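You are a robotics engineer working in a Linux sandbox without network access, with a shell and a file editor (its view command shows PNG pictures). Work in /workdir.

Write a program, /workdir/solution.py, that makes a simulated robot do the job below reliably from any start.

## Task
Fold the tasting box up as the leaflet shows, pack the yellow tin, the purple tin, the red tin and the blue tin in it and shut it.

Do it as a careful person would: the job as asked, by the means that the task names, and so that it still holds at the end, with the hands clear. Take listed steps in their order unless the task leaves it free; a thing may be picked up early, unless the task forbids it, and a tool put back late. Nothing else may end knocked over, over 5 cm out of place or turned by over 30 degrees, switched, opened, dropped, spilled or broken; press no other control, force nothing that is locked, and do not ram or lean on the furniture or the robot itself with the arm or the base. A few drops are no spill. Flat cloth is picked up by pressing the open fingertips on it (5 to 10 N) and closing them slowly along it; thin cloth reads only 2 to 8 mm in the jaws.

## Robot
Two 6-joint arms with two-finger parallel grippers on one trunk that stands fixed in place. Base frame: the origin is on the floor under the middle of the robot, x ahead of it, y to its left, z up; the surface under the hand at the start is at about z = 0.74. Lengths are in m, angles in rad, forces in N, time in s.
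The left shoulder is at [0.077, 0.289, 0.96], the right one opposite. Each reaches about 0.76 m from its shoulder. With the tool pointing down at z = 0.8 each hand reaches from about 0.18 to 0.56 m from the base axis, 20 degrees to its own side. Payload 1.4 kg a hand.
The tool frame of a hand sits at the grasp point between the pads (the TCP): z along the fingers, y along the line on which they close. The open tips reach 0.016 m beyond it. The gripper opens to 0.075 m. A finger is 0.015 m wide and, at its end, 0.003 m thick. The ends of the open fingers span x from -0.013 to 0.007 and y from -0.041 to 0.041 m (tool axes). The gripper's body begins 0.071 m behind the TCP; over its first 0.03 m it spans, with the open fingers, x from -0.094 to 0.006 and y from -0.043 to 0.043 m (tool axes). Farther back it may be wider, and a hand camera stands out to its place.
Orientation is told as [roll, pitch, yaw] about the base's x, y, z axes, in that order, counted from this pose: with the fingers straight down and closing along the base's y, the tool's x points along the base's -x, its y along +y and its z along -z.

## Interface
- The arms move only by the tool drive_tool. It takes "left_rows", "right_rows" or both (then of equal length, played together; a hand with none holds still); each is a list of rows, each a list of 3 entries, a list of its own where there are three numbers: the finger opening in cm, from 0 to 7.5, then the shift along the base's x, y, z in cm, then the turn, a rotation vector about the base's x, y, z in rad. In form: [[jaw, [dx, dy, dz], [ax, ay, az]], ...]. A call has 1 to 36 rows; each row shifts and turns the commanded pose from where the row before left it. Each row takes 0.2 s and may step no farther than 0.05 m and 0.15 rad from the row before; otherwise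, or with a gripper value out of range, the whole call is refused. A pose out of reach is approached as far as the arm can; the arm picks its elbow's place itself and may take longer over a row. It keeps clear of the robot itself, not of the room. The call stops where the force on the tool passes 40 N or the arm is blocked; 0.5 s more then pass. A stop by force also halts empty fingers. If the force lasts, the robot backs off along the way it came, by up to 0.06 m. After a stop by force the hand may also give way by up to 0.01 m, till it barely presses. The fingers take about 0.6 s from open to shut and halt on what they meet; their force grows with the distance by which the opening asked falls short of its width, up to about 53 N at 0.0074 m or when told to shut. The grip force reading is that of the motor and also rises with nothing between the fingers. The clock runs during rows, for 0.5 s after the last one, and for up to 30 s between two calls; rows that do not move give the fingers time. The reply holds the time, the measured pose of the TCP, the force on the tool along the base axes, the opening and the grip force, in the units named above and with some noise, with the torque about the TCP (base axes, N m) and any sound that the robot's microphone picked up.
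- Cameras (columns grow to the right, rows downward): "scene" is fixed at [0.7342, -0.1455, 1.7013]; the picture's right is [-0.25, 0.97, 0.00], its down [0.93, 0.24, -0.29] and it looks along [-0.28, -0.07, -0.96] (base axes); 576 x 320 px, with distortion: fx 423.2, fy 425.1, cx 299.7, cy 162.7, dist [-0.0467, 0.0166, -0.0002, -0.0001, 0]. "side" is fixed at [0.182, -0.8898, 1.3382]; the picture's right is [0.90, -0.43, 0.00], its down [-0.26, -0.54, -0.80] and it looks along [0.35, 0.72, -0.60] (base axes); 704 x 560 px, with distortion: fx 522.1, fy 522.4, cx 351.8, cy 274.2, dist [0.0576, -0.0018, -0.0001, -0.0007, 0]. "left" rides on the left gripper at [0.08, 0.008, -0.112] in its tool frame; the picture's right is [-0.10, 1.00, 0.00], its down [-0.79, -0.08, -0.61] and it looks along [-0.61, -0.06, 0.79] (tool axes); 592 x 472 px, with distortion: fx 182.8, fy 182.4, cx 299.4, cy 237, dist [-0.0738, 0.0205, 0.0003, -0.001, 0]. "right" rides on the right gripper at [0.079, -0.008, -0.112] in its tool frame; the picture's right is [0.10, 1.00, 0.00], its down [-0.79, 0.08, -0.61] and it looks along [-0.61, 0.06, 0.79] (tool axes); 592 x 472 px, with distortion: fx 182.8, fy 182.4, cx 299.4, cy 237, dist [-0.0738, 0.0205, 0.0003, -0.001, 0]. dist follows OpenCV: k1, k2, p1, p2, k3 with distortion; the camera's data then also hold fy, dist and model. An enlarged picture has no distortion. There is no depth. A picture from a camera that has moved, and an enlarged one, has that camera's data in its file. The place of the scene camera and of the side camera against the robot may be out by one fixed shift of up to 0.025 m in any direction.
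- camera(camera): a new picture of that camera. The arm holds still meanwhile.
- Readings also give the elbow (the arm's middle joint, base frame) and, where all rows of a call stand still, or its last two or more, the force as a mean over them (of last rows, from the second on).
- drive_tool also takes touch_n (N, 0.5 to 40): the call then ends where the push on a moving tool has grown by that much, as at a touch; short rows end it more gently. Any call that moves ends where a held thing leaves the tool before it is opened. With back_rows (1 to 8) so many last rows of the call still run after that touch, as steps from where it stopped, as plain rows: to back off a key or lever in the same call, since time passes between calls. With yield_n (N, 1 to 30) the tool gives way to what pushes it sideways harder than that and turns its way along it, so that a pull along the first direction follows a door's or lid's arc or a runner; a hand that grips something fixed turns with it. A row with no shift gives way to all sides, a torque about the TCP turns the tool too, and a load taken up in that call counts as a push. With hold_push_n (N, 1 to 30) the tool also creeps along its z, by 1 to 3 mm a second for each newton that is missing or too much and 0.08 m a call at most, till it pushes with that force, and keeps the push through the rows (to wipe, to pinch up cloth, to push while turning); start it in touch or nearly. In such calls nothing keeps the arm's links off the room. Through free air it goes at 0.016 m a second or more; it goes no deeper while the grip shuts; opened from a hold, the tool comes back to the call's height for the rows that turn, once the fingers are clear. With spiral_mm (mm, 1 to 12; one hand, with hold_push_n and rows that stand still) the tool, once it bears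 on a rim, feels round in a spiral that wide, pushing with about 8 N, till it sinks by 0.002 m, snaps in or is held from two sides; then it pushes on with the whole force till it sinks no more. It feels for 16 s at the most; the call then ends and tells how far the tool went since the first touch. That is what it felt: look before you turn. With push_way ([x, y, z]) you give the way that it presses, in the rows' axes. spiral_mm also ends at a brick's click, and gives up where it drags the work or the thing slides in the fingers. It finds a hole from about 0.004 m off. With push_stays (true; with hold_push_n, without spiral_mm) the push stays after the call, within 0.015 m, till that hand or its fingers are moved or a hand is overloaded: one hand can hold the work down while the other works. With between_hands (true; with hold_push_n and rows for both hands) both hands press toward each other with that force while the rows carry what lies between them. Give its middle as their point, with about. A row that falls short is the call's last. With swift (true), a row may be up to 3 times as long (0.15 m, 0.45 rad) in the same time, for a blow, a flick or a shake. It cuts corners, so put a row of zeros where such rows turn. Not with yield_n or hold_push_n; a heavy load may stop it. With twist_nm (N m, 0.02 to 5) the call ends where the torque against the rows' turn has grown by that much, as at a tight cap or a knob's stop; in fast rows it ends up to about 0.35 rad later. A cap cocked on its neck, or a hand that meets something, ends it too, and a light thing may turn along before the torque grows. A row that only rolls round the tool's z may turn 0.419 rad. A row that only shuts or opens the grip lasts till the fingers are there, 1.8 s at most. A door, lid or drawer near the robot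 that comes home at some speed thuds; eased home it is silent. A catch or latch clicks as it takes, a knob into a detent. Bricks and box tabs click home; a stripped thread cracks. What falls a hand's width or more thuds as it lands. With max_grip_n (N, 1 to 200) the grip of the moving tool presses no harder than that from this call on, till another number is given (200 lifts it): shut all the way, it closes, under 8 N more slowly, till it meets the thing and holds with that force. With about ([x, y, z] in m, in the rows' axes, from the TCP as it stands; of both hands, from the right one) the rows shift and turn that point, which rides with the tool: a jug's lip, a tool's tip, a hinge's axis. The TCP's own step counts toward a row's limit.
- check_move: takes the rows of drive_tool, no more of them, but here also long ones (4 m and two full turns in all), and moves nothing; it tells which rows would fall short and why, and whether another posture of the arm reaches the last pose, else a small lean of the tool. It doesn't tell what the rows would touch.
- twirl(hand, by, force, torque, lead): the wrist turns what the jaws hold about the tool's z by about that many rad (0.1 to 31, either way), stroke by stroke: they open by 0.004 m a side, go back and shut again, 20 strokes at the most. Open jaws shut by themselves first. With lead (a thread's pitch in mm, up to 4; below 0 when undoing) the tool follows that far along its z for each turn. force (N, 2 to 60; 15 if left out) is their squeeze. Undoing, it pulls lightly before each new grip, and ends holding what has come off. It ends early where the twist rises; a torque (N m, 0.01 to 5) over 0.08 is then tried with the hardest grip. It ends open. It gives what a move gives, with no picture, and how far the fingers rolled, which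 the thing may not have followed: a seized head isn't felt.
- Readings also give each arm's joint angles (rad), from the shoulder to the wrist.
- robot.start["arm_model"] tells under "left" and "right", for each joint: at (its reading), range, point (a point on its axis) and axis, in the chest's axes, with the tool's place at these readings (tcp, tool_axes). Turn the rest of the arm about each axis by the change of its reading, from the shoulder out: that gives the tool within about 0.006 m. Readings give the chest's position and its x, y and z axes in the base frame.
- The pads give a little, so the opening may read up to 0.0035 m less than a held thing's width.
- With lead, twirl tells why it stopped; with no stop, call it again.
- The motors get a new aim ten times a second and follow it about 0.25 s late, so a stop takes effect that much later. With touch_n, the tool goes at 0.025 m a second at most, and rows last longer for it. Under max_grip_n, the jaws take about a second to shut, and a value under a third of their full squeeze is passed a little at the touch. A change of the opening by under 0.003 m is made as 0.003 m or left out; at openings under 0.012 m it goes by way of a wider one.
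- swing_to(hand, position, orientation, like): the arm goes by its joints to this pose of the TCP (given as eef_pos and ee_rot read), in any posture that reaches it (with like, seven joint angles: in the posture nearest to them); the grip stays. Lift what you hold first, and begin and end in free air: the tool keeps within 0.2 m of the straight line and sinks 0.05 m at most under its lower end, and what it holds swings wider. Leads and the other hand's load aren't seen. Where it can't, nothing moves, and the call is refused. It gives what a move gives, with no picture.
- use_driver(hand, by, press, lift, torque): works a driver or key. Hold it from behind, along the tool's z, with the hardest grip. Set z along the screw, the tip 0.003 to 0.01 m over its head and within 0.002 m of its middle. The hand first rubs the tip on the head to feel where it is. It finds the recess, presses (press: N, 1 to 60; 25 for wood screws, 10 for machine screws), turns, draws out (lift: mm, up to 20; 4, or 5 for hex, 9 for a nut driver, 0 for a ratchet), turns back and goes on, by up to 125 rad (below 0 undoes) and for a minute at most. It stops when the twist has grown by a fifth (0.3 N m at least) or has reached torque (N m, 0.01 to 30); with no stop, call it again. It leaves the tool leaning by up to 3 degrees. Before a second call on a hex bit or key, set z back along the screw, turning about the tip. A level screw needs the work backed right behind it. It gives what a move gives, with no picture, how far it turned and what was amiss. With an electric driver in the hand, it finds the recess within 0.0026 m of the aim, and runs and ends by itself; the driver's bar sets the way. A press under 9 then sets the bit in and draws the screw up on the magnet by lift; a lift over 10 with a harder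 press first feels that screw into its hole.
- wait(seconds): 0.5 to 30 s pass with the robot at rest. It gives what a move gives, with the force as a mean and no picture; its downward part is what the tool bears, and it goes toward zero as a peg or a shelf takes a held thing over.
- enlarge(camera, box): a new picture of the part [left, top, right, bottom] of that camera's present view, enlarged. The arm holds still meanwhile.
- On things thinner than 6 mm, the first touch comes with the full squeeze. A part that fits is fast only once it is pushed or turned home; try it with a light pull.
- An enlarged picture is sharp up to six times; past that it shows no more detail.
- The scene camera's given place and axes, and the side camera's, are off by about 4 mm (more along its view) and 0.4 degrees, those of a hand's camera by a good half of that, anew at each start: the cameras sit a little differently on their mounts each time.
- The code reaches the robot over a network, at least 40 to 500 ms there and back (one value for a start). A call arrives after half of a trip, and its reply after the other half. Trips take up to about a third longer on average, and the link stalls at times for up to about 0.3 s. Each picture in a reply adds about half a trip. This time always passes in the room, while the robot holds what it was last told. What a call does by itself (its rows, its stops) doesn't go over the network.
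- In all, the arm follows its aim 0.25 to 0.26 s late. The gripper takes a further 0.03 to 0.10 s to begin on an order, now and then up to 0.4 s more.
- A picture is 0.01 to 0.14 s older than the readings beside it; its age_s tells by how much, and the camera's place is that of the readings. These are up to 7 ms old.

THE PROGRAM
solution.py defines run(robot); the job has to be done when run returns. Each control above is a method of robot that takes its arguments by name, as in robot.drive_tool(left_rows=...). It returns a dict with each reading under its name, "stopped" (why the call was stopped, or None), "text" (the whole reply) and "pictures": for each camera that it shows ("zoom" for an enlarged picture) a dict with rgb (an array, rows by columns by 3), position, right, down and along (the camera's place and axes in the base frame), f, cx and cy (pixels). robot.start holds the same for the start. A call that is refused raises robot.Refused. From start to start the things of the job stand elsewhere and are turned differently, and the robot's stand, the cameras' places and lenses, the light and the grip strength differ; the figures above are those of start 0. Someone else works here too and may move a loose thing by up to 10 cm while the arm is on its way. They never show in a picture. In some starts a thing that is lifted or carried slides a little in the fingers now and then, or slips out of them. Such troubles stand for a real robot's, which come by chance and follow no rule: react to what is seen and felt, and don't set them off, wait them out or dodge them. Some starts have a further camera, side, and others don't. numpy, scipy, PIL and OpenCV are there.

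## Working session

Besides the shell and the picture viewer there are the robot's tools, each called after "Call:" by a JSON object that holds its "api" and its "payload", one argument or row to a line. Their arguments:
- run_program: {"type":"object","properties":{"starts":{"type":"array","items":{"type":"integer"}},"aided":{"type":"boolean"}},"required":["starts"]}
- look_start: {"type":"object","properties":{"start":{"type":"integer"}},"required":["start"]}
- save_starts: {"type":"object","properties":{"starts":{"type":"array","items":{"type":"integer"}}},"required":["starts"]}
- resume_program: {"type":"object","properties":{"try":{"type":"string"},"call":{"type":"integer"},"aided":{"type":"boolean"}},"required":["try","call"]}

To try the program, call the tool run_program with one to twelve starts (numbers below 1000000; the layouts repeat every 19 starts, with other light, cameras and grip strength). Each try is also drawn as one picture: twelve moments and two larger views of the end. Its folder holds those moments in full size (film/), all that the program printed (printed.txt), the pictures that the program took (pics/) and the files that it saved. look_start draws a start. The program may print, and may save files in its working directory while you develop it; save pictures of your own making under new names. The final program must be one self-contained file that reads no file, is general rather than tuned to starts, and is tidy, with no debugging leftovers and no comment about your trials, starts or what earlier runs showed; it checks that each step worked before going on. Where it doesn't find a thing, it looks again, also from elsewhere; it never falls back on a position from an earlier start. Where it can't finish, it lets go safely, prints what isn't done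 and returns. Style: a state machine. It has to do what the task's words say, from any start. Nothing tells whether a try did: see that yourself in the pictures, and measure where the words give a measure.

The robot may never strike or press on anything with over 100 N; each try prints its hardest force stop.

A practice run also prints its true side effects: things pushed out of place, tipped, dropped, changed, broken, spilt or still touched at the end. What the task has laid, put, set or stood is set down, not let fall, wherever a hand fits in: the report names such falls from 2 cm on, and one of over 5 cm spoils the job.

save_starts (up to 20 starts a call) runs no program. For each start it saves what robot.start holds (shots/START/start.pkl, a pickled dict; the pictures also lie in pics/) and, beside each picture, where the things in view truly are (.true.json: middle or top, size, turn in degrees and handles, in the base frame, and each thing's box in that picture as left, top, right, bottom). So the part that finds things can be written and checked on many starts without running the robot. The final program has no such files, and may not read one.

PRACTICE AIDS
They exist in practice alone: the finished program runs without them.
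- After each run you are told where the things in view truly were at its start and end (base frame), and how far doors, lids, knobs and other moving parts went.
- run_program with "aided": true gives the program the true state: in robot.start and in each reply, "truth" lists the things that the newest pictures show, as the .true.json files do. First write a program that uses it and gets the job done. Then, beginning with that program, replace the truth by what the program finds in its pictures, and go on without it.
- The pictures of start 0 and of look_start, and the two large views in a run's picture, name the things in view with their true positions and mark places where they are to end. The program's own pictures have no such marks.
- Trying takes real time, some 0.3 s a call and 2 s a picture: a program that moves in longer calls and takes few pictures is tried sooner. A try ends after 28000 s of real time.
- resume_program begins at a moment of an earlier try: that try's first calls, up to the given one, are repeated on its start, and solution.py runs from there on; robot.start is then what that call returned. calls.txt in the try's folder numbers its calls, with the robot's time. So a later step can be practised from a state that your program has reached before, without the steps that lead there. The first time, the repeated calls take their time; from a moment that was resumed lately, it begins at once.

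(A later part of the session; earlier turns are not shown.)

View /workdir/runs/076_start111/film.png

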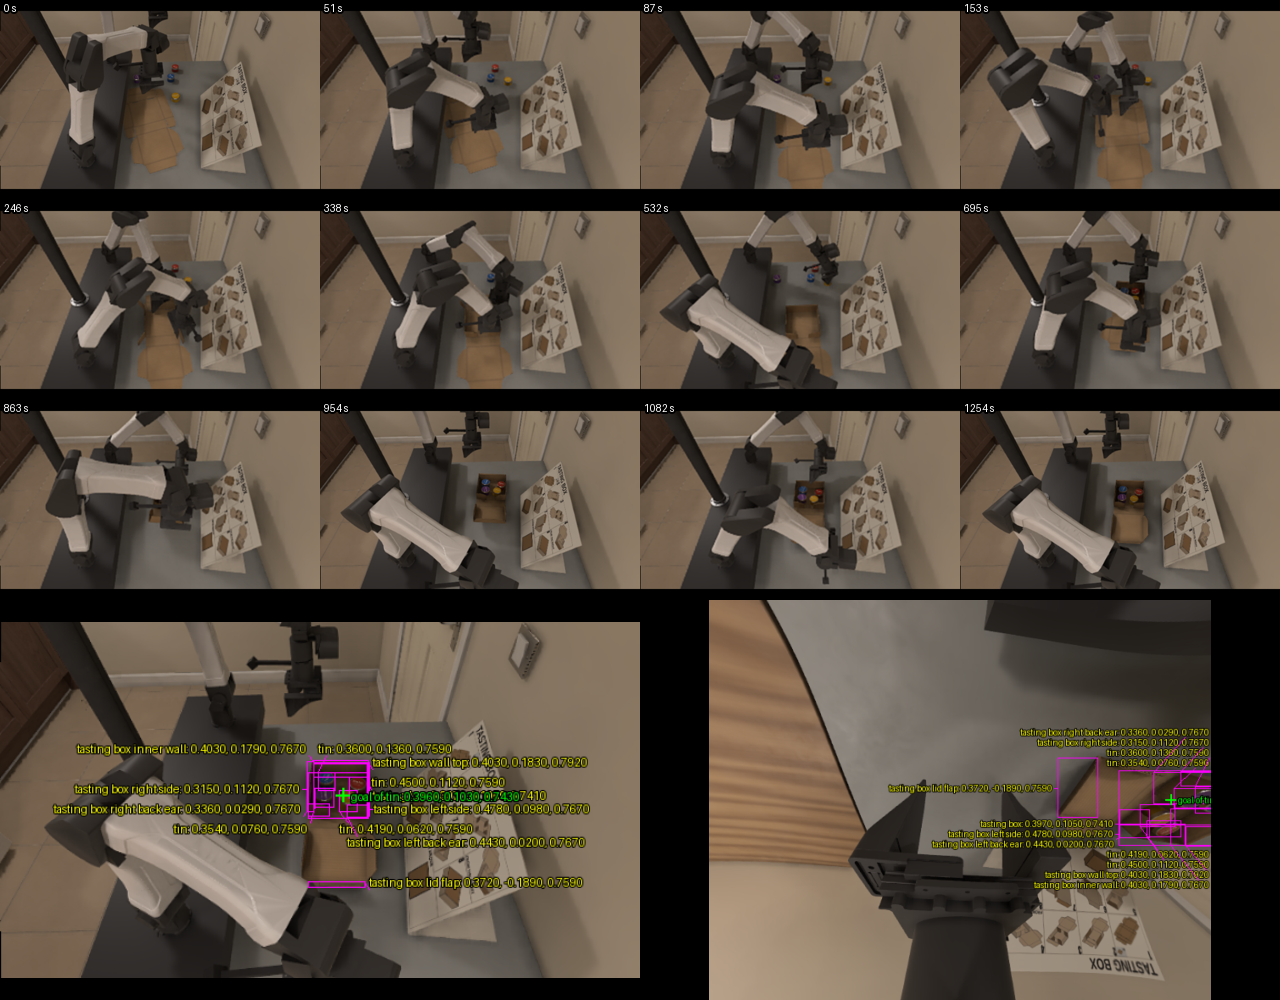

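```bash
cd /workdir && ls runs/076_start111 && cat runs/076_start111/printed.txt | tail -20 && wc -l runs/076_start111/calls.txt && awk '{print substr($0,1,150)}' runs/076_start111/calls.txt | sed -n '300,520p' | cut -c1-110 | head -240; cat dev/pm.py
```

```text
calls.txt
film
film.png
pics
printed.txt
solution.py
Stopped: the right hand missed the left wing. Not done: folding the wings in; folding the tuck in; shutting the lid.
488 runs/076_start111/calls.txt
300 697.5 s drive_tool
301 698.5 s swing_to
302 699.8 s drive_tool
303 700.2 s enlarge
304 700.7 s camera
305 704.8 s drive_tool
306 706.9 s drive_tool
307 715.0 s drive_tool
308 720.0 s drive_tool
309 724.5 s drive_tool
310 726.2 s drive_tool
311 726.5 s enlarge
312 727.1 s camera
313 731.8 s drive_tool
314 732.1 s enlarge
315 732.7 s camera
316 738.2 s drive_tool
317 741.3 s drive_tool
318 749.4 s drive_tool
319 751.3 s drive_tool
320 756.2 s drive_tool
321 756.5 s enlarge
322 757.1 s camera
323 764.6 s drive_tool
324 764.9 s enlarge
325 765.5 s camera
326 773.3 s drive_tool
327 776.7 s drive_tool
328 783.8 s drive_tool
329 788.7 s drive_tool
330 789.0 s enlarge
331 789.6 s camera
332 800.5 s drive_tool
333 800.8 s enlarge
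334 801.4 s camera
335 806.8 s drive_tool
336 810.1 s drive_tool
337 818.2 s drive_tool
338 820.0 s drive_tool
339 824.9 s drive_tool
340 825.3 s enlarge
341 825.8 s camera
342 836.9 s drive_tool
343 841.6 s drive_tool
344 842.0 s enlarge
345 842.5 s camera
346 849.4 s drive_tool
347 856.0 s drive_tool
348 859.5 s drive_tool
349 862.8 s drive_tool
350 863.2 s enlarge
351 863.9 s camera
352 873.9 s drive_tool
353 874.2 s enlarge
354 874.8 s camera
355 881.5 s drive_tool
356 888.2 s drive_tool
357 891.6 s drive_tool
358 894.9 s drive_tool
359 895.3 s enlarge
360 895.8 s camera
361 901.7 s drive_tool
362 904.6 s drive_tool
363 909.2 s drive_tool
364 910.3 s swing_to
365 913.2 s drive_tool
366 916.1 s drive_tool
367 917.2 s swing_to
368 917.5 s camera
369 920.5 s enlarge
370 921.0 s camera
371 921.6 s camera
372 937.4 s drive_tool
373 937.7 s enlarge
374 938.3 s camera
375 943.5 s camera
376 949.3 s drive_tool
377 950.9 s drive_tool
378 953.4 s drive_tool
379 953.8 s camera
380 958.6 s enlarge
381 959.1 s camera
382 959.7 s camera
383 966.5 s drive_tool
384 969.0 s drive_tool
385 969.4 s enlarge
386 969.9 s camera
387 976.8 s drive_tool
388 978.1 s drive_tool
389 982.4 s drive_tool
390 983.8 s drive_tool
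391 986.3 s drive_tool
392 986.6 s enlarge
393 987.2 s camera
394 993.5 s drive_tool
395 997.8 s drive_tool
396 999.6 s drive_tool
397 1001.4 s drive_tool
398 1003.2 s drive_tool
399 1005.1 s drive_tool
400 1007.0 s drive_tool
401 1008.9 s drive_tool
402 1011.5 s drive_tool
403 1016.6 s drive_tool
404 1019.5 s drive_tool
405 1022.6 s drive_tool
406 1022.9 s camera
407 1025.8 s enlarge
408 1026.3 s camera
409 1026.9 s camera
410 1034.5 s drive_tool
411 1034.9 s enlarge
412 1035.5 s camera
413 1044.1 s drive_tool
414 1045.4 s drive_tool
415 1050.7 s drive_tool
416 1051.0 s enlarge
417 1051.6 s camera
418 1054.9 s drive_tool
419 1058.4 s drive_tool
420 1065.9 s drive_tool
421 1070.8 s drive_tool
422 1071.1 s enlarge
423 1071.7 s camera
424 1082.0 s drive_tool
425 1088.3 s drive_tool
426 1090.2 s drive_tool
427 1091.8 s drive_tool
428 1093.7 s drive_tool
429 1095.6 s drive_tool
430 1097.5 s drive_tool
431 1100.1 s drive_tool
432 1104.9 s drive_tool
433 1108.0 s drive_tool
434 1110.9 s drive_tool
435 1111.2 s camera
436 1115.7 s enlarge
437 1116.3 s camera
438 1116.8 s camera
439 1124.7 s drive_tool
440 1125.1 s enlarge
441 1125.6 s camera
442 1133.9 s drive_tool
443 1135.2 s drive_tool
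444 1140.6 s drive_tool
445 1140.9 s enlarge
446 1141.5 s camera
447 1144.7 s drive_tool
448 1148.1 s drive_tool
449 1150.8 s drive_tool
450 1155.5 s drive_tool
451 1158.2 s drive_tool
452 1160.4 s drive_tool
453 1160.8 s camera
454 1164.5 s enlarge
455 1165.1 s camera
456 1165.6 s camera
457 1172.5 s drive_tool
458 1172.8 s enlarge
459 1173.4 s camera
460 1181.2 s drive_tool
461 1182.4 s drive_tool
462 1187.8 s drive_tool
463 1188.2 s enlarge
464 1188.7 s camera
465 1193.3 s drive_tool
466 1196.3 s drive_tool
467 1199.0 s drive_tool
468 1203.1 s drive_tool
469 1205.8 s drive_tool
470 1208.0 s drive_tool
471 1208.4 s camera
472 1210.0 s enlarge
473 1210.6 s camera
474 1211.1 s camera
475 1218.0 s drive_tool
476 1218.4 s enlarge
477 1218.9 s camera
478 1226.7 s drive_tool
479 1228.0 s drive_tool
480 1233.6 s drive_tool
481 1233.9 s enlarge
482 1234.5 s camera
483 1238.9 s drive_tool
484 1242.0 s drive_tool
485 1244.7 s drive_tool
486 1248.8 s drive_tool
487 1251.4 s drive_tool
488 1254.1 s drive_tool
# montage of a run's own pictures: pm.py RUN_START n n ...
import sys,glob,cv2,numpy as np
r=sys.argv[1].replace('_','_start'); ims=[]
for n in sys.argv[2:]:
    f=glob.glob('/workdir/runs/%s/pics/%03d_*.png'%(r,int(n)))[0]; im=cv2.imread(f).astype(float); im=np.clip(im*110/np.median(im),0,255).astype(np.uint8)
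    s=min(420/im.shape[1],320/im.shape[0]); im=cv2.resize(im,None,fx=s,fy=s,interpolation=cv2.INTER_AREA); o=np.zeros((320,420,3),np.uint8); o[:im.shape[0],:im.shape[1]]=im[:320,:420]
    cv2.putText(o,f.split('/')[-1][:-4],(5,18),0,0.6,(0,255,255),2); ims.append(o)
while len(ims)%3: ims.append(ims[0]*0)
cv2.imwrite('/tmp/m.png',np.vstack([np.hstack(ims[i:i+3]) for i in range(0,len(ims),3)]))
```

```bash
cd /workdir && ls runs/076_start111/pics/*.png | sed 's/.*\///' | tail -75 | tr '\n' ' '; cat dev/probe_only.py; cat dev/b.py
```

```text
338_zoom.png 339_right.png 350_zoom.png 351_right.png 358_zoom.png 359_right.png 361_zoom.png 363_right.png 369_zoom.png 370_right.png 372_zoom.png 373_right.png 379_zoom.png 380_right.png 382_zoom.png 383_right.png 390_zoom.png 391_right.png 394_zoom.png 395_right.png 401_zoom.png 402_right.png 404_zoom.png 405_right.png 410_zoom.png 411_right.png 420_scene.png 421_zoom.png 422_left.png 423_right.png 425_zoom.png 426_left.png 427_scene.png 431_scene.png 432_zoom.png 433_left.png 434_right.png 437_zoom.png 438_left.png 444_zoom.png 445_right.png 459_scene.png 460_zoom.png 461_left.png 462_right.png 464_zoom.png 465_left.png 469_zoom.png 470_right.png 475_zoom.png 476_right.png 489_scene.png 490_zoom.png 491_left.png 492_right.png 494_zoom.png 495_left.png 499_zoom.png 500_right.png 507_scene.png 508_zoom.png 509_left.png 510_right.png 512_zoom.png 513_left.png 517_zoom.png 518_right.png 525_scene.png 526_zoom.png 527_left.png 528_right.png 530_zoom.png 531_left.png 535_zoom.png 536_right.png import numpy as np
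def run(robot):
    th = {}
    for cam in ('scene', 'left', 'right'):
        r = robot.camera(camera=cam)
        for t in r.get('truth') or []: th[t['name'].replace('tasting box ', '')] = t
    print(' '.join('%s=%.1f' % (''.join(w[0] for w in k.split()), t['now']) for k, t in th.items() if 'now' in t and abs(t['now']) > 0.5), th.get('tasting box', {}).get('centre'), th.get('tasting box', {}).get('tilt'))
    s = robot.start
    print(*[(k, s[k]) for k in ('left_eef_pos', 'left_finger_gap', 'left_grip_force', 'left_wrist_force', 'right_eef_pos', 'right_finger_gap')], [l for l in s['text'].split('\n') if 'heard' in l or 'stop' in l])
    for cam in ('scene',): robot.enlarge(camera='scene', box=[200, 90, 400, 250])
#!/usr/bin/env python3
# b.py [final] [fix=True] [until=state] [probe=a,b] [tries=n] [resume=RUN:state[_k]] [with=file]
import sys,glob,re,base64,os
os.chdir('/workdir')
src=''.join(open(f).read() for f in sorted(glob.glob('src/*.py'))); A=dict((a.split('=')+[''])[:2] for a in sys.argv[1:])
if 'final' in A:
    open('solution.py','w').write(''.join(l for l in src.splitlines(True) if '# DEV' not in l)); sys.exit()
if 'with' in A: src+=open(A.pop('with')).read()
src+=open('dev/dbg.py').read(); opt={}
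for k,v in A.items():
    if k=='resume':
        run,name=v.split(':'); d=glob.glob(f'runs/{run}*')[0]; name,n=(name[:-2],int(name[-1])) if name[-1].isdigit() else (name,0)
        opt[k]=base64.b64encode(open(f'{d}/save_{name}_{n}.bin','rb').read())
        t=[float(m) for m in re.findall(r'== %s t([\d.]+)'%name,open(d+'/log.txt').read())][n]; print(d,t)
        for l in open(d+'/calls.txt'):
            m=re.findall(r'\d+\.\d+',l)
            if m and -0.3<float(m[0])-t<4: print(l[:70].rstrip())
    else: opt[k]=v.split(',') if k in('probe','want','cams') else v if k=='until' else eval(v)
open('solution.py','w').write(src+'OPT.update(%r)\n'%opt)
```

```bash
cd /workdir && python3 dev/pm.py 076_111 382 383 390 391 394 395 401 402 404 405 410 411 421 425 432
```

```text
(no output)
```

View /tmp/m.png

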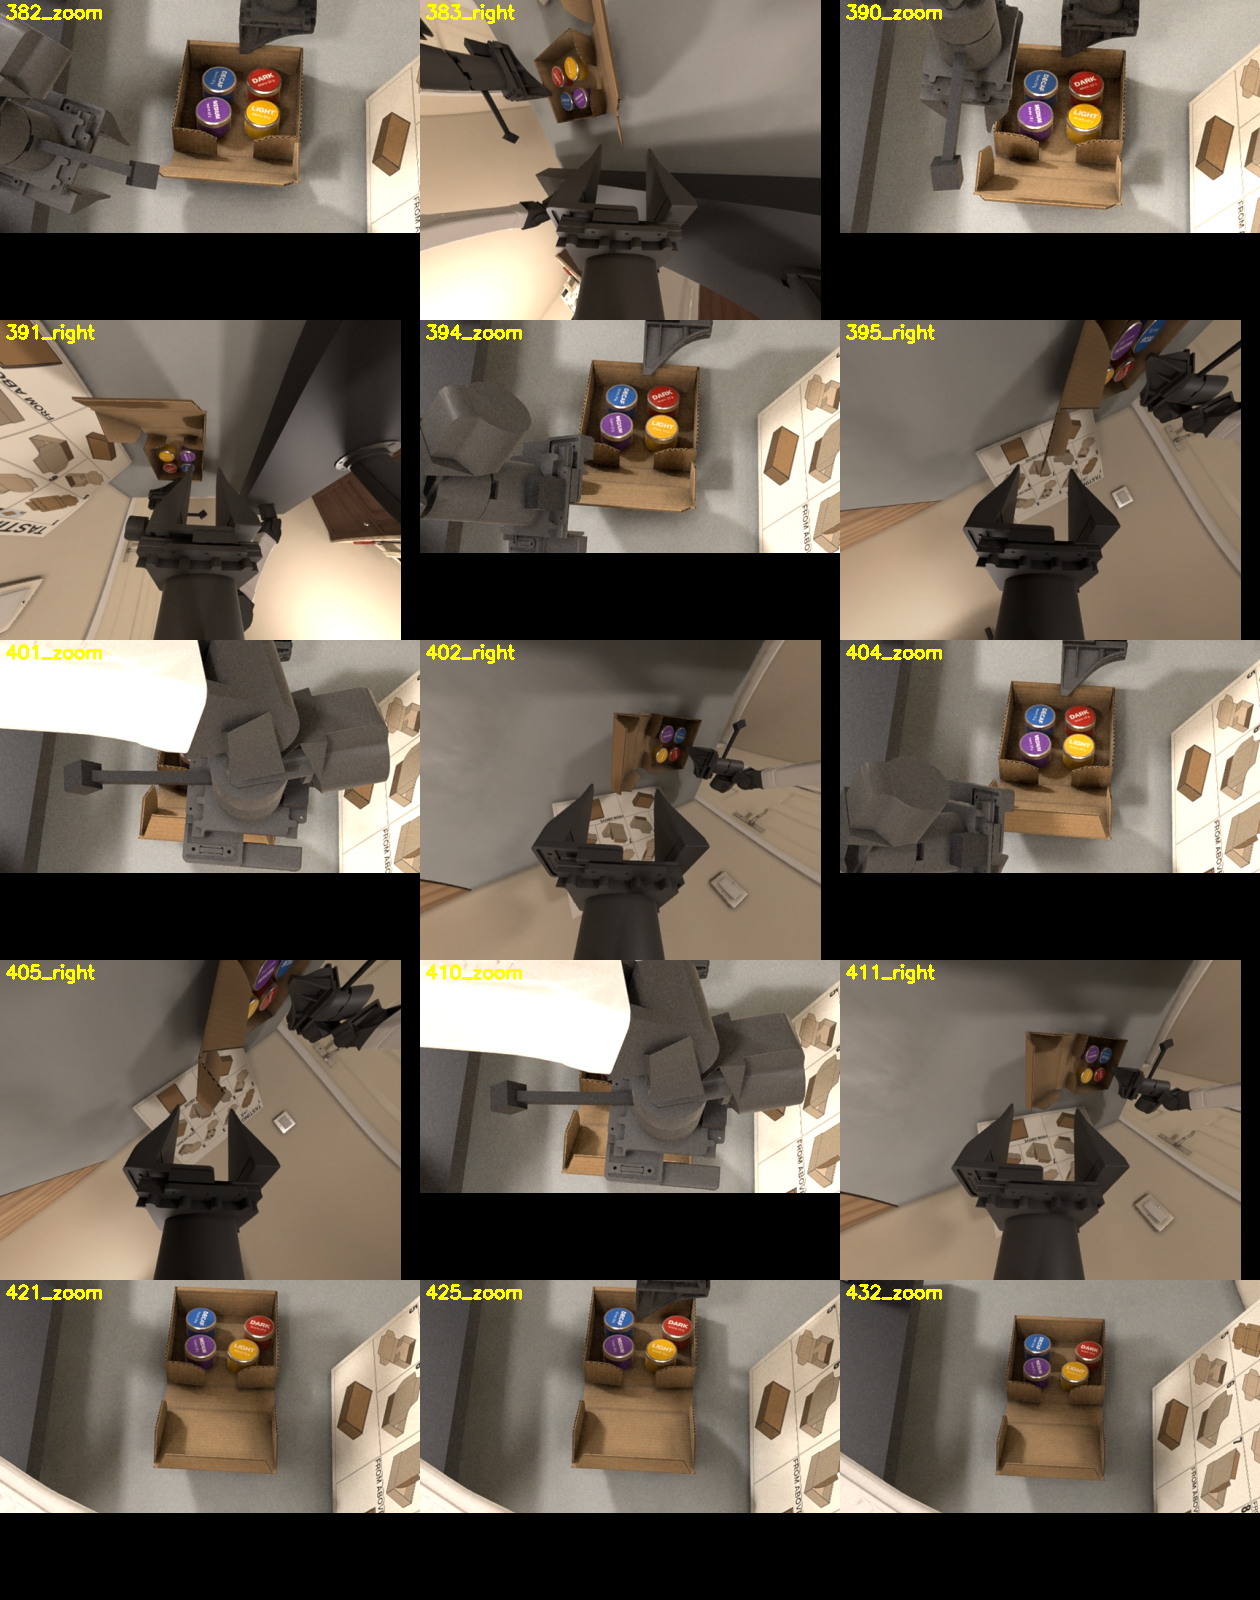

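Call:
{"api": "resume_program", "payload": {
  "try": "076_start111",
  "call": 360,
  "aided": true
}}

```text
start 111: the program ran to its end; ended at 898 s after 4 calls; force stops 0; side effects: tasting box roll is still touched; picture: runs/081_start111/film.png
truly, at the start (base frame, m): tasting box middle [0.265, 0.007, 0.741], turned -165.0 degrees; tin middle [0.43, 0.084, 0.756], turned -1.0 degrees; tasting box inside top [0.266, 0.006, 0.743], turned -165.0 degrees; tin middle [0.203, 0.244, 0.756], turned -67.0 degrees; tin middle [0.445, 0.335, 0.756], turned 142.0 degrees; tin middle [0.411, 0.244, 0.756], turned -55.0 degrees; tasting box back wall middle [0.294, -0.096, 0.741], turned to -0.0 degrees (shut 90.0, open 0.0); tasting box left side middle [0.368, 0.035, 0.741], turned to -0.0 degrees (shut 90.0, open 0.0); tasting box right side middle [0.163, -0.021, 0.741], turned to -0.0 degrees (shut 90.0, open 0.0); tasting box front wall middle [0.237, 0.11, 0.741], turned to -0.0 degrees (shut 90.0, open 0.0); tasting box left back ear middle [0.396, -0.067, 0.741], turned to 0.0 degrees (shut 90.0, open 0.0); tasting box right back ear middle [0.191, -0.123, 0.741], turned to 0.0 degrees (shut 90.0, open 0.0); tasting box wall top middle [0.23, 0.138, 0.741], turned to -0.0 degrees (shut 90.0, open 0.0); tasting box left front ear middle [0.34, 0.139, 0.741], turned to -0.0 degrees (shut 90.0, open 0.0); tasting box right front ear middle [0.134, 0.083, 0.741], turned to -0.0 degrees (shut 90.0, open 0.0); tasting box inner wall middle [0.222, 0.165, 0.741], turned to 0.0 degrees (shut 90.0, open 0.0)
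truly, at the end (base frame, m): tasting box middle [0.397, 0.092, 0.741], turned 173.0 degrees; tin middle [0.426, 0.058, 0.759], turned -19.0 degrees; tasting box inside top [0.397, 0.09, 0.743], turned 173.0 degrees; tin middle [0.36, 0.064, 0.759], turned -83.0 degrees; tin middle [0.432, 0.118, 0.759], turned 23.0 degrees; tin middle [0.369, 0.122, 0.759], turned -106.0 degrees; tasting box wall top middle [0.406, 0.169, 0.791], turned to 94.1 degrees (shut 90.0, open 0.0); tasting box inner wall middle [0.406, 0.166, 0.766], turned to 85.3 degrees (shut 90.0, open 0.0); tasting box front wall middle [0.407, 0.173, 0.767], turned to 90.5 degrees (shut 90.0, open 0.0); tasting box left front ear middle [0.458, 0.164, 0.767], turned to 90.1 degrees (shut 90.0, open 0.0); tasting box right front ear middle [0.354, 0.176, 0.767], turned to 90.1 degrees (shut 90.0, open 0.0); tasting box left side middle [0.478, 0.083, 0.767], turned to 89.8 degrees (shut 90.0, open 0.0); tasting box right side middle [0.316, 0.101, 0.767], turned to 89.8 degrees (shut 90.0, open 0.0); tasting box lid flap middle [0.367, -0.166, 0.855], turned to 55.5 degrees (shut 90.0, open 0.0); tasting box left back ear middle [0.441, 0.006, 0.767], turned to 84.7 degrees (shut 90.0, open 0.0); tasting box right back ear middle [0.335, 0.018, 0.767], turned to 84.7 degrees (shut 90.0, open 0.0)
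truly, parts that move: tasting box back wall turns from 90 (shut) to 0 (open) degrees: -0 at the start, -0 to 72.7 on the way, 72.7 at the end; tasting box left side turns from 90 (shut) to 0 (open) degrees: -0 at the start, -0 to 147.2 on the way, 89.8 at the end; tasting box right side turns from 90 (shut) to 0 (open) degrees: -0 at the start, -0 to 159.2 on the way, 89.8 at the end; tasting box front wall turns from 90 (shut) to 0 (open) degrees: -0 at the start, -0 to 90.6 on the way, 90.5 at the end; tasting box left back ear turns from 90 (shut) to 0 (open) degrees: 0 at the start, -29.4 to 146 on the way, 84.7 at the end; tasting box right back ear turns from 90 (shut) to 0 (open) degrees: 0 at the start, -72.2 to 145.8 on the way, 84.7 at the end; tasting box wall top turns from 90 (shut) to 0 (open) degrees: -0 at the start, -0 to 96.4 on the way, 94.1 at the end; tasting box left front ear turns from 90 (shut) to 0 (open) degrees: -0 at the start, -27.8 to 144.7 on the way, 90.1 at the end
wt=94.1 iw=85.3 fw=90.5 lfe=90.1 rfe=90.1 ls=89.8 rs=89.8 lf=55.5 lbe=84.7 rbe=84.7 [0.397, 0.092, 0.741] 0
('left_eef_pos', [0.4116, 0.1647, 0.7959]) ('left_finger_gap', 0.0) ('left_grip_force', 45.6) ('left_wrist_force', [1.4, 3.1, 25.2]) ('right_eef_pos', [0.3633, -0.1926, 0.9849]) ('right_finger_gap', 0.0749) []
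```

```bash
cd /workdir && cat src/a_arm.py
```

```text
"""Folds the tasting box, packs the four tins in it and shuts it."""
import contextlib
import copy
import enum
import re

import cv2
import numpy as np
from scipy.optimize import least_squares
from scipy.spatial.transform import Rotation

X, Y, Z = np.eye(3)
MM = 0.001
DEG = np.pi / 180
TABLE = 0.74
DOWN = np.diag([-1.0, 1.0, -1.0])


class Trouble(Exception):
    """A step did not work."""


def turn(vector):
    return cv2.Rodrigues(np.asarray(vector, float))[0]


def turn_of(matrix):
    return Rotation.from_matrix(matrix).as_rotvec()


def unit(vector):
    return np.asarray(vector, float) / np.linalg.norm(vector)


def heading(angle):
    return np.array([np.cos(angle), np.sin(angle), 0.0])


def wrap(angle):
    return (angle + np.pi) % (2 * np.pi) - np.pi


# ---------------------------------------------------------------- the arms

JOINT_LOW = np.array([-2.58, -1.53, 0.45, -1.535, -1.535, -2.059])
JOINT_HIGH = np.array([2.58, 2.05, 3.054, 1.535, 1.535, 2.059])
JOINT_STIFFNESS = np.array([80.0, 80.0, 80.0, 10.0, 10.0, 10.0])
JOINT_FLEX = np.array([0.0005, 0.0005, 0.0005, 0.009, 0.009, 0.009])
HAND_WEIGHT, HAND_MIDDLE = np.array([0, 0, -9.0]), np.array([-0.04, 0, -0.11])
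UPPER_ARM, FOREARM, FOREARM_RISE, WRIST = 0.264, 0.245, 0.06, 0.074
WRIST_TO_TCP = np.array([0.044, 0.0, 0.1663])
TIP = 0.016
OPEN = 0.075
ROW_TIME = 0.2


class Pose:
    """Place p and axes R of a TCP."""

    def __init__(self, p, R):
        self.p, self.R = np.array(p, float), np.array(R, float)

    @staticmethod
    def of_tip(tip, R):
        return Pose(tip - TIP * R[:, 2], R)

    @property
    def tip(self):
        return self.p + TIP * self.R[:, 2]

    def shifted(self, shift):
        return Pose(self.p + shift, self.R)

    def back(self, length):
        return self.shifted(-length * self.R[:, 2])

    def turned(self, vector, about):
        R = turn(vector)
        return Pose(about + R @ (self.p - about), R @ self.R)

    def toward(self, other, share):
        R = turn(share * turn_of(other.R @ self.R.T)) @ self.R
        return Pose.of_tip(self.tip + share * (other.tip - self.tip), R)

    def distance(self, other):
        return np.linalg.norm(other.p - self.p), np.linalg.norm(turn_of(other.R @ self.R.T))


def tool_axes(closing, pointing=-Z):
    """Axes of a tool whose fingers point one way and close along another."""
    z = unit(pointing)
    y = unit(closing - z * (closing @ z))
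    return np.column_stack([np.cross(y, z), y, z])


def hand_balls(side, jaw):
    """Balls (x, y, z, radius; tool axes) that cover a hand."""
    finger = [(4, 13, 1.3, 3), (-3, 13, 1.3, 3), (3, 3, 2.5, 4), (-13, 3, 2.5, 4), (-5, 3, 2.5, 4), (2, -10, 4, 5),
              (-24, -10, 4, 5), (-11, -10, 4, 5), (0, -25, 7, 7), (-18, -25, 7, 7), (-36, -25, 7, 7), (-3, -42, 11, 10),
              (-27, -42, 11, 10), (-50, -42, 10, 9), (-6, -62, 14, 13), (-32, -62, 14, 13), (-58, -62, 14, 13),
              (-85, -66, 13, 11)]
    balls = [(x, s * (jaw / MM / 2 + y), z, r) for s in (-1, 1) for x, z, y, r in finger]
    balls += [(x, y, -81, 13) for x in (-82, -57, -31, -6) for y in (-34, -17, 0, 17, 34)]
    balls += [(-44, 0, z, 30) for z in (-110, -135, -160, -175)] + [(-82, 0, -100, 16)] + [(-82, y, -65, 12) for y in (-28, -14, 0, 14, 28)]
    balls += [(x, 8 * side, -125, 8) for x in (0, 20, 40, 60)] + [(88, 8 * side, -121, 17)]
    return np.array(balls) * MM


HAND = len(hand_balls(1, 0))


def gap_between(first, second):
    apart = np.linalg.norm(first[:, None, :3] - second[None, :, :3], axis=2)
    return (apart - first[:, None, 3] - second[None, :, 3]).min()


def gap_to_trunk(balls):
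    """How far these balls are from the room round the beam in front of the robot, which it keeps its hands out of."""
    outside = np.maximum(np.maximum(balls[:, :3] - [0.155, 0.42, 0.851], [-0.1, -0.42, 0.8] - balls[:, :3]), 0)
    return (np.linalg.norm(outside, axis=1) - balls[:, 3]).min() - 0.012


class Kinematics:
    """Geometry and springiness of one arm; side is 1 for the left and -1 for the right.

    Its poses are true ones: offset holds by how much the joints stand off their readings.
    """

    def __init__(self, side):
        self.side, self.offset = side, np.zeros(6)
        self.root = np.array([0.06, 0.3 * side, 0.96])

    def joints(self, pose):
        """Joint angles that reach a pose, or None."""
        wrist = pose.p - pose.R @ WRIST_TO_TCP - self.root
        swing = np.arctan2(wrist[1], wrist[0])
        axes = turn(-swing * Z) @ pose.R
        lean = np.arcsin(np.clip(axes[1, 2], -1, 1))
        pitch = (np.arctan2(-axes[2, 2], axes[0, 2]) + np.pi / 2) % (2 * np.pi) - np.pi / 2
        x = (turn(pitch * Y) @ turn(lean * Z)).T @ axes[:, 0]
        out = np.hypot(wrist[0], wrist[1]) - 0.02 - WRIST * np.cos(pitch)
        up = wrist[2] + WRIST * np.sin(pitch)
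        lower, span = np.hypot(FOREARM, FOREARM_RISE), np.hypot(out, up)
        at_shoulder = (UPPER_ARM ** 2 + span ** 2 - lower ** 2) / (2 * UPPER_ARM * span)
        at_elbow = (UPPER_ARM ** 2 + lower ** 2 - span ** 2) / (2 * UPPER_ARM * lower)
        if max(abs(at_shoulder), abs(at_elbow)) > 1:
            return None
        shoulder = np.arctan2(out, up) - np.arccos(at_shoulder)
        elbow = np.arccos(-at_elbow) + np.arctan2(FOREARM_RISE, FOREARM)
        return np.array([swing, shoulder, elbow, pitch - shoulder - elbow + np.pi / 2, lean, np.arctan2(x[1], -x[2])])

    def links(self, q):
        """A point on each joint and the axes of the link beyond it."""
        offsets = [self.root, 0.02 * X, UPPER_ARM * Z, np.array([FOREARM, 0, FOREARM_RISE]), WRIST * X, 0 * X]
        turns = [q[0] * Z, q[1] * Y, (q[2] - np.pi / 2) * Y, q[3] * Y, q[4] * Z, q[5] * X]
        p, R, out = np.zeros(3), np.eye(3), []
        for offset, vector in zip(offsets, turns):
            p, R = p + R @ offset, R @ turn(vector)
            out.append((p, R))
        return out

    def pose(self, q):
        p, R = self.links(q)[-1]
        R = np.column_stack([-R[:, 2], R[:, 1], R[:, 0]])
        return Pose(p + R @ WRIST_TO_TCP, R)

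    def margin(self, pose):
        """How far (rad) the nearest joint is from its stop at a pose; negative out of reach."""
        q = self.joints(pose)
        return -1.0 if q is None else min((q - self.offset - JOINT_LOW).min(), (JOINT_HIGH - q + self.offset).min())

    def eased(self, pose):
        """The pose, with the hand leaned about its tip toward the shoulder as far as is needed to reach it."""
        axis = unit(np.cross(pose.tip - self.root, Z))
        leaned = [pose.turned(angle * axis, pose.tip) for angle in np.arange(0, 45, 3) * DEG]
        margins = np.array([self.margin(each) for each in leaned])
        return leaned[np.argmax(margins >= min(0.1, margins.max() - 0.02))]

    def rates(self, q, at):
        """How a point that rides on the hand moves (3 rows) and how the hand turns (3 rows) with each joint."""
        axes = [(p, R[:, axis]) for (p, R), axis in zip(self.links(q), (2, 1, 1, 1, 2, 0))]
        points, ways = np.array(axes).transpose(1, 0, 2)
        return np.vstack([np.cross(ways, at - points).T, ways.T])

    def torques(self, q, pose, force, point):
        return force @ self.rates(q, pose.p + pose.R @ point)[:3]

    def hand(self, pose, jaw):
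        balls = hand_balls(self.side, jaw)
        balls[:, :3] = pose.p + balls[:, :3] @ pose.R.T
        return balls

    def balls(self, pose, jaw):
        """Balls (base frame) that cover the hand and the forearm."""
        hand, q = self.hand(pose, jaw), self.joints(pose)
        if q is None:
            return hand
        (elbow, A), (bend, B), (wrist, _) = self.links(q)[2:5]
        points = [wrist + B @ (0.06 * Z), wrist + B @ (0.03 * Z), bend + B @ [0.035, 0, 0.04], bend + 0.015 * B[:, 1],
                  bend - 0.015 * B[:, 1], elbow]
        points += [bend + t * (elbow + A @ [0.03, 0, 0.06] - bend) for t in np.linspace(0.15, 1, 6)]
        points += [elbow + t * (self.root - elbow) for t in (0.2, 0.4, 0.6, 0.8, 1.0)] + [self.root - 0.05 * Z, self.root - 0.1 * Z]
        return np.vstack([hand, np.c_[points, np.full(len(points), 0.036)]])

    def ease(self, pose, jaw=0.0):
        """How freely the arm takes a pose: below 0 not at all, from 1 on with ease."""
        margin = (self.margin(pose) - 0.02) / 0.2
        if margin < -1:
            return margin
        balls = self.balls(self.pose(self.joints(pose) - self.offset), jaw)
        hand, shoulder = balls[:HAND], balls[-5:]
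        return min(margin, (gap_to_trunk(hand) - 0.004) / 0.02, (gap_between(hand, shoulder) - 0.045) / 0.02)


class Arm(Kinematics):
    """One arm: moves are queued with to(), by(), swing() and stay(), and played by go()."""

    def __init__(self, body, name, side):
        super().__init__(side)
        self.body, self.name = body, name
        self.jaw, self.sent, self.astray, self.afloat = min(OPEN, self.gap), self.read, False, True
        self.push, self.point = np.zeros(3), TIP * Z
        self.relax()

    @property
    def read(self):
        reading = self.body.reading
        tilt = Rotation.from_euler("xyz", reading[self.name + "_ee_rot"]).as_matrix()
        return Pose(reading[self.name + "_eef_pos"], tilt @ DOWN)

    @property
    def now(self):
        pose = self.read
        q = self.joints(pose)
        if q is None:
            return pose
        load = self.torques(q, pose, HAND_WEIGHT, HAND_MIDDLE) - self.torques(q, pose, self.push, self.point)
        return self.pose(q + self.offset + JOINT_FLEX * load)

    @property
    def gap(self):
        return self.body.reading[self.name + "_finger_gap"]

    @property
    def grip(self):
        return self.body.reading[self.name + "_grip_force"]

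    @property
    def force(self):
        return np.array(self.body.reading[self.name + "_wrist_force"])

    def give_up(self):
        """After a stop the robot aims at where it is."""
        self.push, self.point, self.sent, self.astray = np.zeros(3), TIP * Z, self.read, True
        self.relax()

    def regain(self):
        """After a stop the robot's aim is known only roughly; in free air it is given anew."""
        body, angles = self.body, Rotation.from_matrix(self.sent.R @ DOWN).as_euler("xyz")
        with contextlib.suppress(body.robot.Refused):
            body.reading = body.robot.swing_to(hand=self.name, position=self.sent.p.tolist(), orientation=angles.tolist(),
                                               like=list(body.reading[self.name + "_joint angles"]))
            self.astray = bool(body.reading["stopped"])

    def relax(self):
        """Drops what is queued; the next move begins where the hand is, without a push."""
        self.aim, self.command, self.steps = self.now, self.sent, []
        self.push, self.point = np.zeros(3), TIP * Z

    def correct(self, offset):
        q = self.joints(self.aim)
        if q is not None:
            self.aim = self.pose(q + offset - self.offset)
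        self.offset = offset

    def loaded(self, aim, push, point):
        """What to command so that the soft arm stands at aim and pushes as asked at a point of the tool."""
        q = self.joints(aim)
        if q is None:
            raise Trouble("the %s arm cannot reach there" % self.name)
        load = self.torques(q, aim, push, point)
        sag = JOINT_FLEX * (self.torques(q, aim, HAND_WEIGHT, HAND_MIDDLE) - load)
        return self.pose(np.clip(q - self.offset - sag + load / JOINT_STIFFNESS, JOINT_LOW - [0, 0, 0.15, 0, 0, 0], JOINT_HIGH))

    def allowed(self, aim, jaw, push, point):
        """The command for an aim, kept off the trunk: by pushing a little ahead as well, or else by standing farther ahead."""
        for ahead in np.linspace(0, 0.22, 12):
            command = self.loaded(aim, push + ahead * np.linalg.norm(push) * X, point)
            if gap_to_trunk(self.hand(command, jaw)) >= 0:
                return command
        while gap_to_trunk(self.hand(command, jaw)) < 0:
            command = command.shifted(MM * X)
        return command

    def queue(self, aim, jaw, push, point):
        self.command = self.allowed(aim, max(jaw, self.gap), push, point)
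        self.aim, self.jaw, self.push, self.point, self.afloat = aim, jaw, push, point, False
        self.steps.append((self.command, jaw))

    def to(self, aim=None, jaw=None, speed=0.12, spin=0.6, push=None, point=None, rows=1):
        """Goes straight to aim, while the push (N, at a point of the tool) changes evenly to the one given."""
        start, old_push, old_point = self.aim, self.push, self.point
        aim = start if aim is None else aim
        jaw = self.jaw if jaw is None else jaw
        push = old_push if push is None else push + np.zeros(3)
        point = old_point if point is None else point
        length, angle = start.distance(aim)
        time = max(length / speed, angle / spin, np.linalg.norm(push - old_push) / 30)
        count = max(rows, int(np.ceil(time / ROW_TIME - 1e-6)))
        for t in np.arange(1, count + 1) / count:
            self.queue(start.toward(aim, t), jaw, old_push + t * (push - old_push), old_point + t * (point - old_point))
        return self

    def by(self, shift, **how):
        return self.to(self.aim.shifted(shift), **how)

    def rise(self, height, **how):
        return self.to(self.eased(self.aim.shifted(height * Z)), **how)

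    def stay(self, seconds, jaw=None):
        return self.to(jaw=jaw, rows=int(round(seconds / ROW_TIME)))

    def clamp(self, grip):
        """Plays what is queued, then shuts the fingers and waits till they stand still."""
        self.to(jaw=0, rows=5).go(max_grip_n=grip)
        for _ in range(6):
            gap = self.gap
            if self.grip > 0.6 * min(grip, 30):
                break
            self.stay(0.6).go()
            if gap - self.gap < 0.7 * MM:
                break
        return self.gap

    def shortfall(self, most):
        """The further push (N, this much at most) that would take the soft arm's tip to where it aims."""
        rates = self.rates(self.joints(self.aim), self.aim.tip)[:3]
        more = np.linalg.solve(rates * (1 / JOINT_STIFFNESS + JOINT_FLEX) @ rates.T, self.aim.tip - self.now.tip)
        return more * min(1, most / (np.linalg.norm(more) + 1e-9))

    def room(self, poses, jaw=0.0):
        """Like ease, with the other arm where it aims."""
        other = self.body.other(self)
        others = other.balls(other.aim, other.jaw)
        return min(min(self.ease(pose, jaw), (gap_between(self.balls(pose, jaw), others) - 0.012) / 0.02) for pose in poses)

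    def joint_path(self, start, aim):
        first, last = self.joints(start), self.joints(aim)
        if first is None or last is None:
            raise Trouble("the %s arm cannot reach there" % self.name)
        count = int(np.abs(last - first).max() / 0.1) + 1
        return [self.pose(first + t * (last - first)) for t in np.arange(1, count + 1) / count]

    def follow(self, poses, jaw=None):
        for pose in poses:
            self.queue(pose, self.jaw if jaw is None else jaw, np.zeros(3), self.point)
        return self

    def swing(self, aim, jaw=None):
        """Goes to aim by the joints."""
        return self.follow(self.joint_path(self.aim, aim), jaw)

    def go(self, **options):
        self.body.go(**options)


class Body:
    """The robot with its two arms and its newest reading."""

    def __init__(self, robot):
        self.robot, self.reading, self.clicks = robot, robot.start, 0
        self.left, self.right = self.arms = Arm(self, "left", 1), Arm(self, "right", -1)

    def other(self, arm):
        return self.left if arm is self.right else self.right

    def send(self, tracks, first, options):
        """Plays as many steps from the first on as one call holds; gives the step that each row belongs to."""
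        rows, owners, before = {arm: [] for arm in tracks}, [], {arm: arm.sent for arm in tracks}
        for index in range(first, len(next(iter(tracks.values())))):
            sizes = np.array([arm.sent.distance(track[index][0]) for arm, track in tracks.items()])
            parts = int((sizes / [0.048, 0.145]).max()) + 1
            if len(owners) + parts > 36:
                break
            for arm, track in tracks.items():
                command, jaw = track[index]
                shift, vector = (command.p - arm.sent.p) * 100 / parts, turn_of(command.R @ arm.sent.R.T) / parts
                rows[arm] += [[float(np.clip(jaw, 0, OPEN) * 100), shift.tolist(), vector.tolist()]] * parts
                arm.sent = command
            owners += [index] * parts
        try:
            self.reading = self.robot.drive_tool(**{arm.name + "_rows": each for arm, each in rows.items()}, **options)
        except self.robot.Refused as refusal:
            for arm, command in before.items():
                arm.sent = command
            raise Trouble(str(refusal)) from None
        self.clicks += sum(sounds.count("click") for sounds in re.findall(r"heard: (.*)", self.reading["text"]))
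        return owners

    def go(self, carrying=False, **options):
        """Plays the queued steps of both arms. Card that slides between the pads stops a call; then it goes on."""
        count = max(len(arm.steps) for arm in self.arms)
        tracks = {arm: arm.steps + [(arm.command, arm.jaw)] * (count - len(arm.steps)) for arm in self.arms}
        moving, done, slips = [arm for arm in self.arms if arm.steps], 0, 0
        self.left.steps, self.right.steps = [], []
        while done < count:
            owners = self.send({arm: tracks[arm] for arm in moving}, done, options)
            stop, done, options = self.reading["stopped"], owners[-1] + 1, {}
            if stop and "left the tool" in stop and not carrying and slips < 4:
                row = re.search(r"row (\d+)", stop)
                done = owners[min(int(row[1]), len(owners)) - 1] if row else owners[-1]
                moving, slips = self.arms, slips + 1
                for arm in self.arms:
                    arm.sent, arm.astray = arm.read, True
            elif stop:
                for arm in self.arms:
                    arm.give_up()
                raise Trouble(stop)
            elif short := re.search(r"(\w+) hand out of reach.*?row (\d+)", self.reading["text"]):
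                index = owners[min(int(short[2]), len(owners)) - 1]
                for arm in moving:
                    arm.sent, arm.astray = tracks[arm][max(0, index - (arm.name == short[1]))][0], True
                raise Trouble("the %s hand fell short" % short[1])
        for arm in self.arms:
            if arm.astray and arm.afloat:
                arm.regain()
```

```bash
cd /workdir && ls runs/081_start111/pics runs/081_start111/film; python3 - <<'E'
import cv2,numpy as np
ims=[]
for n in ('395','402','405','411'):
    im=cv2.imread(f'runs/076_start111/pics/{n}_right.png').astype(float); im=np.clip(im*110/np.median(im),0,255).astype(np.uint8)
    ims.append(cv2.resize(im[0:260,180:500],None,fx=2.2,fy=2.2,interpolation=cv2.INTER_CUBIC))
cv2.imwrite('/tmp/m.png',np.vstack([np.hstack(ims[:2]),np.hstack(ims[2:])]))
E
```

```text
runs/081_start111/film:
00_0s.png
01_51s.png
02_75s.png
03_117s.png
04_176s.png
05_221s.png
06_305s.png
07_380s.png
08_532s.png
09_732s.png
10_818s.png
11_898s.png

runs/081_start111/pics:
412_right.json
412_right.png
413_scene.json
413_scene.png
414_left.json
414_left.png
415_right.json
415_right.png
416_zoom.json
416_zoom.png
```

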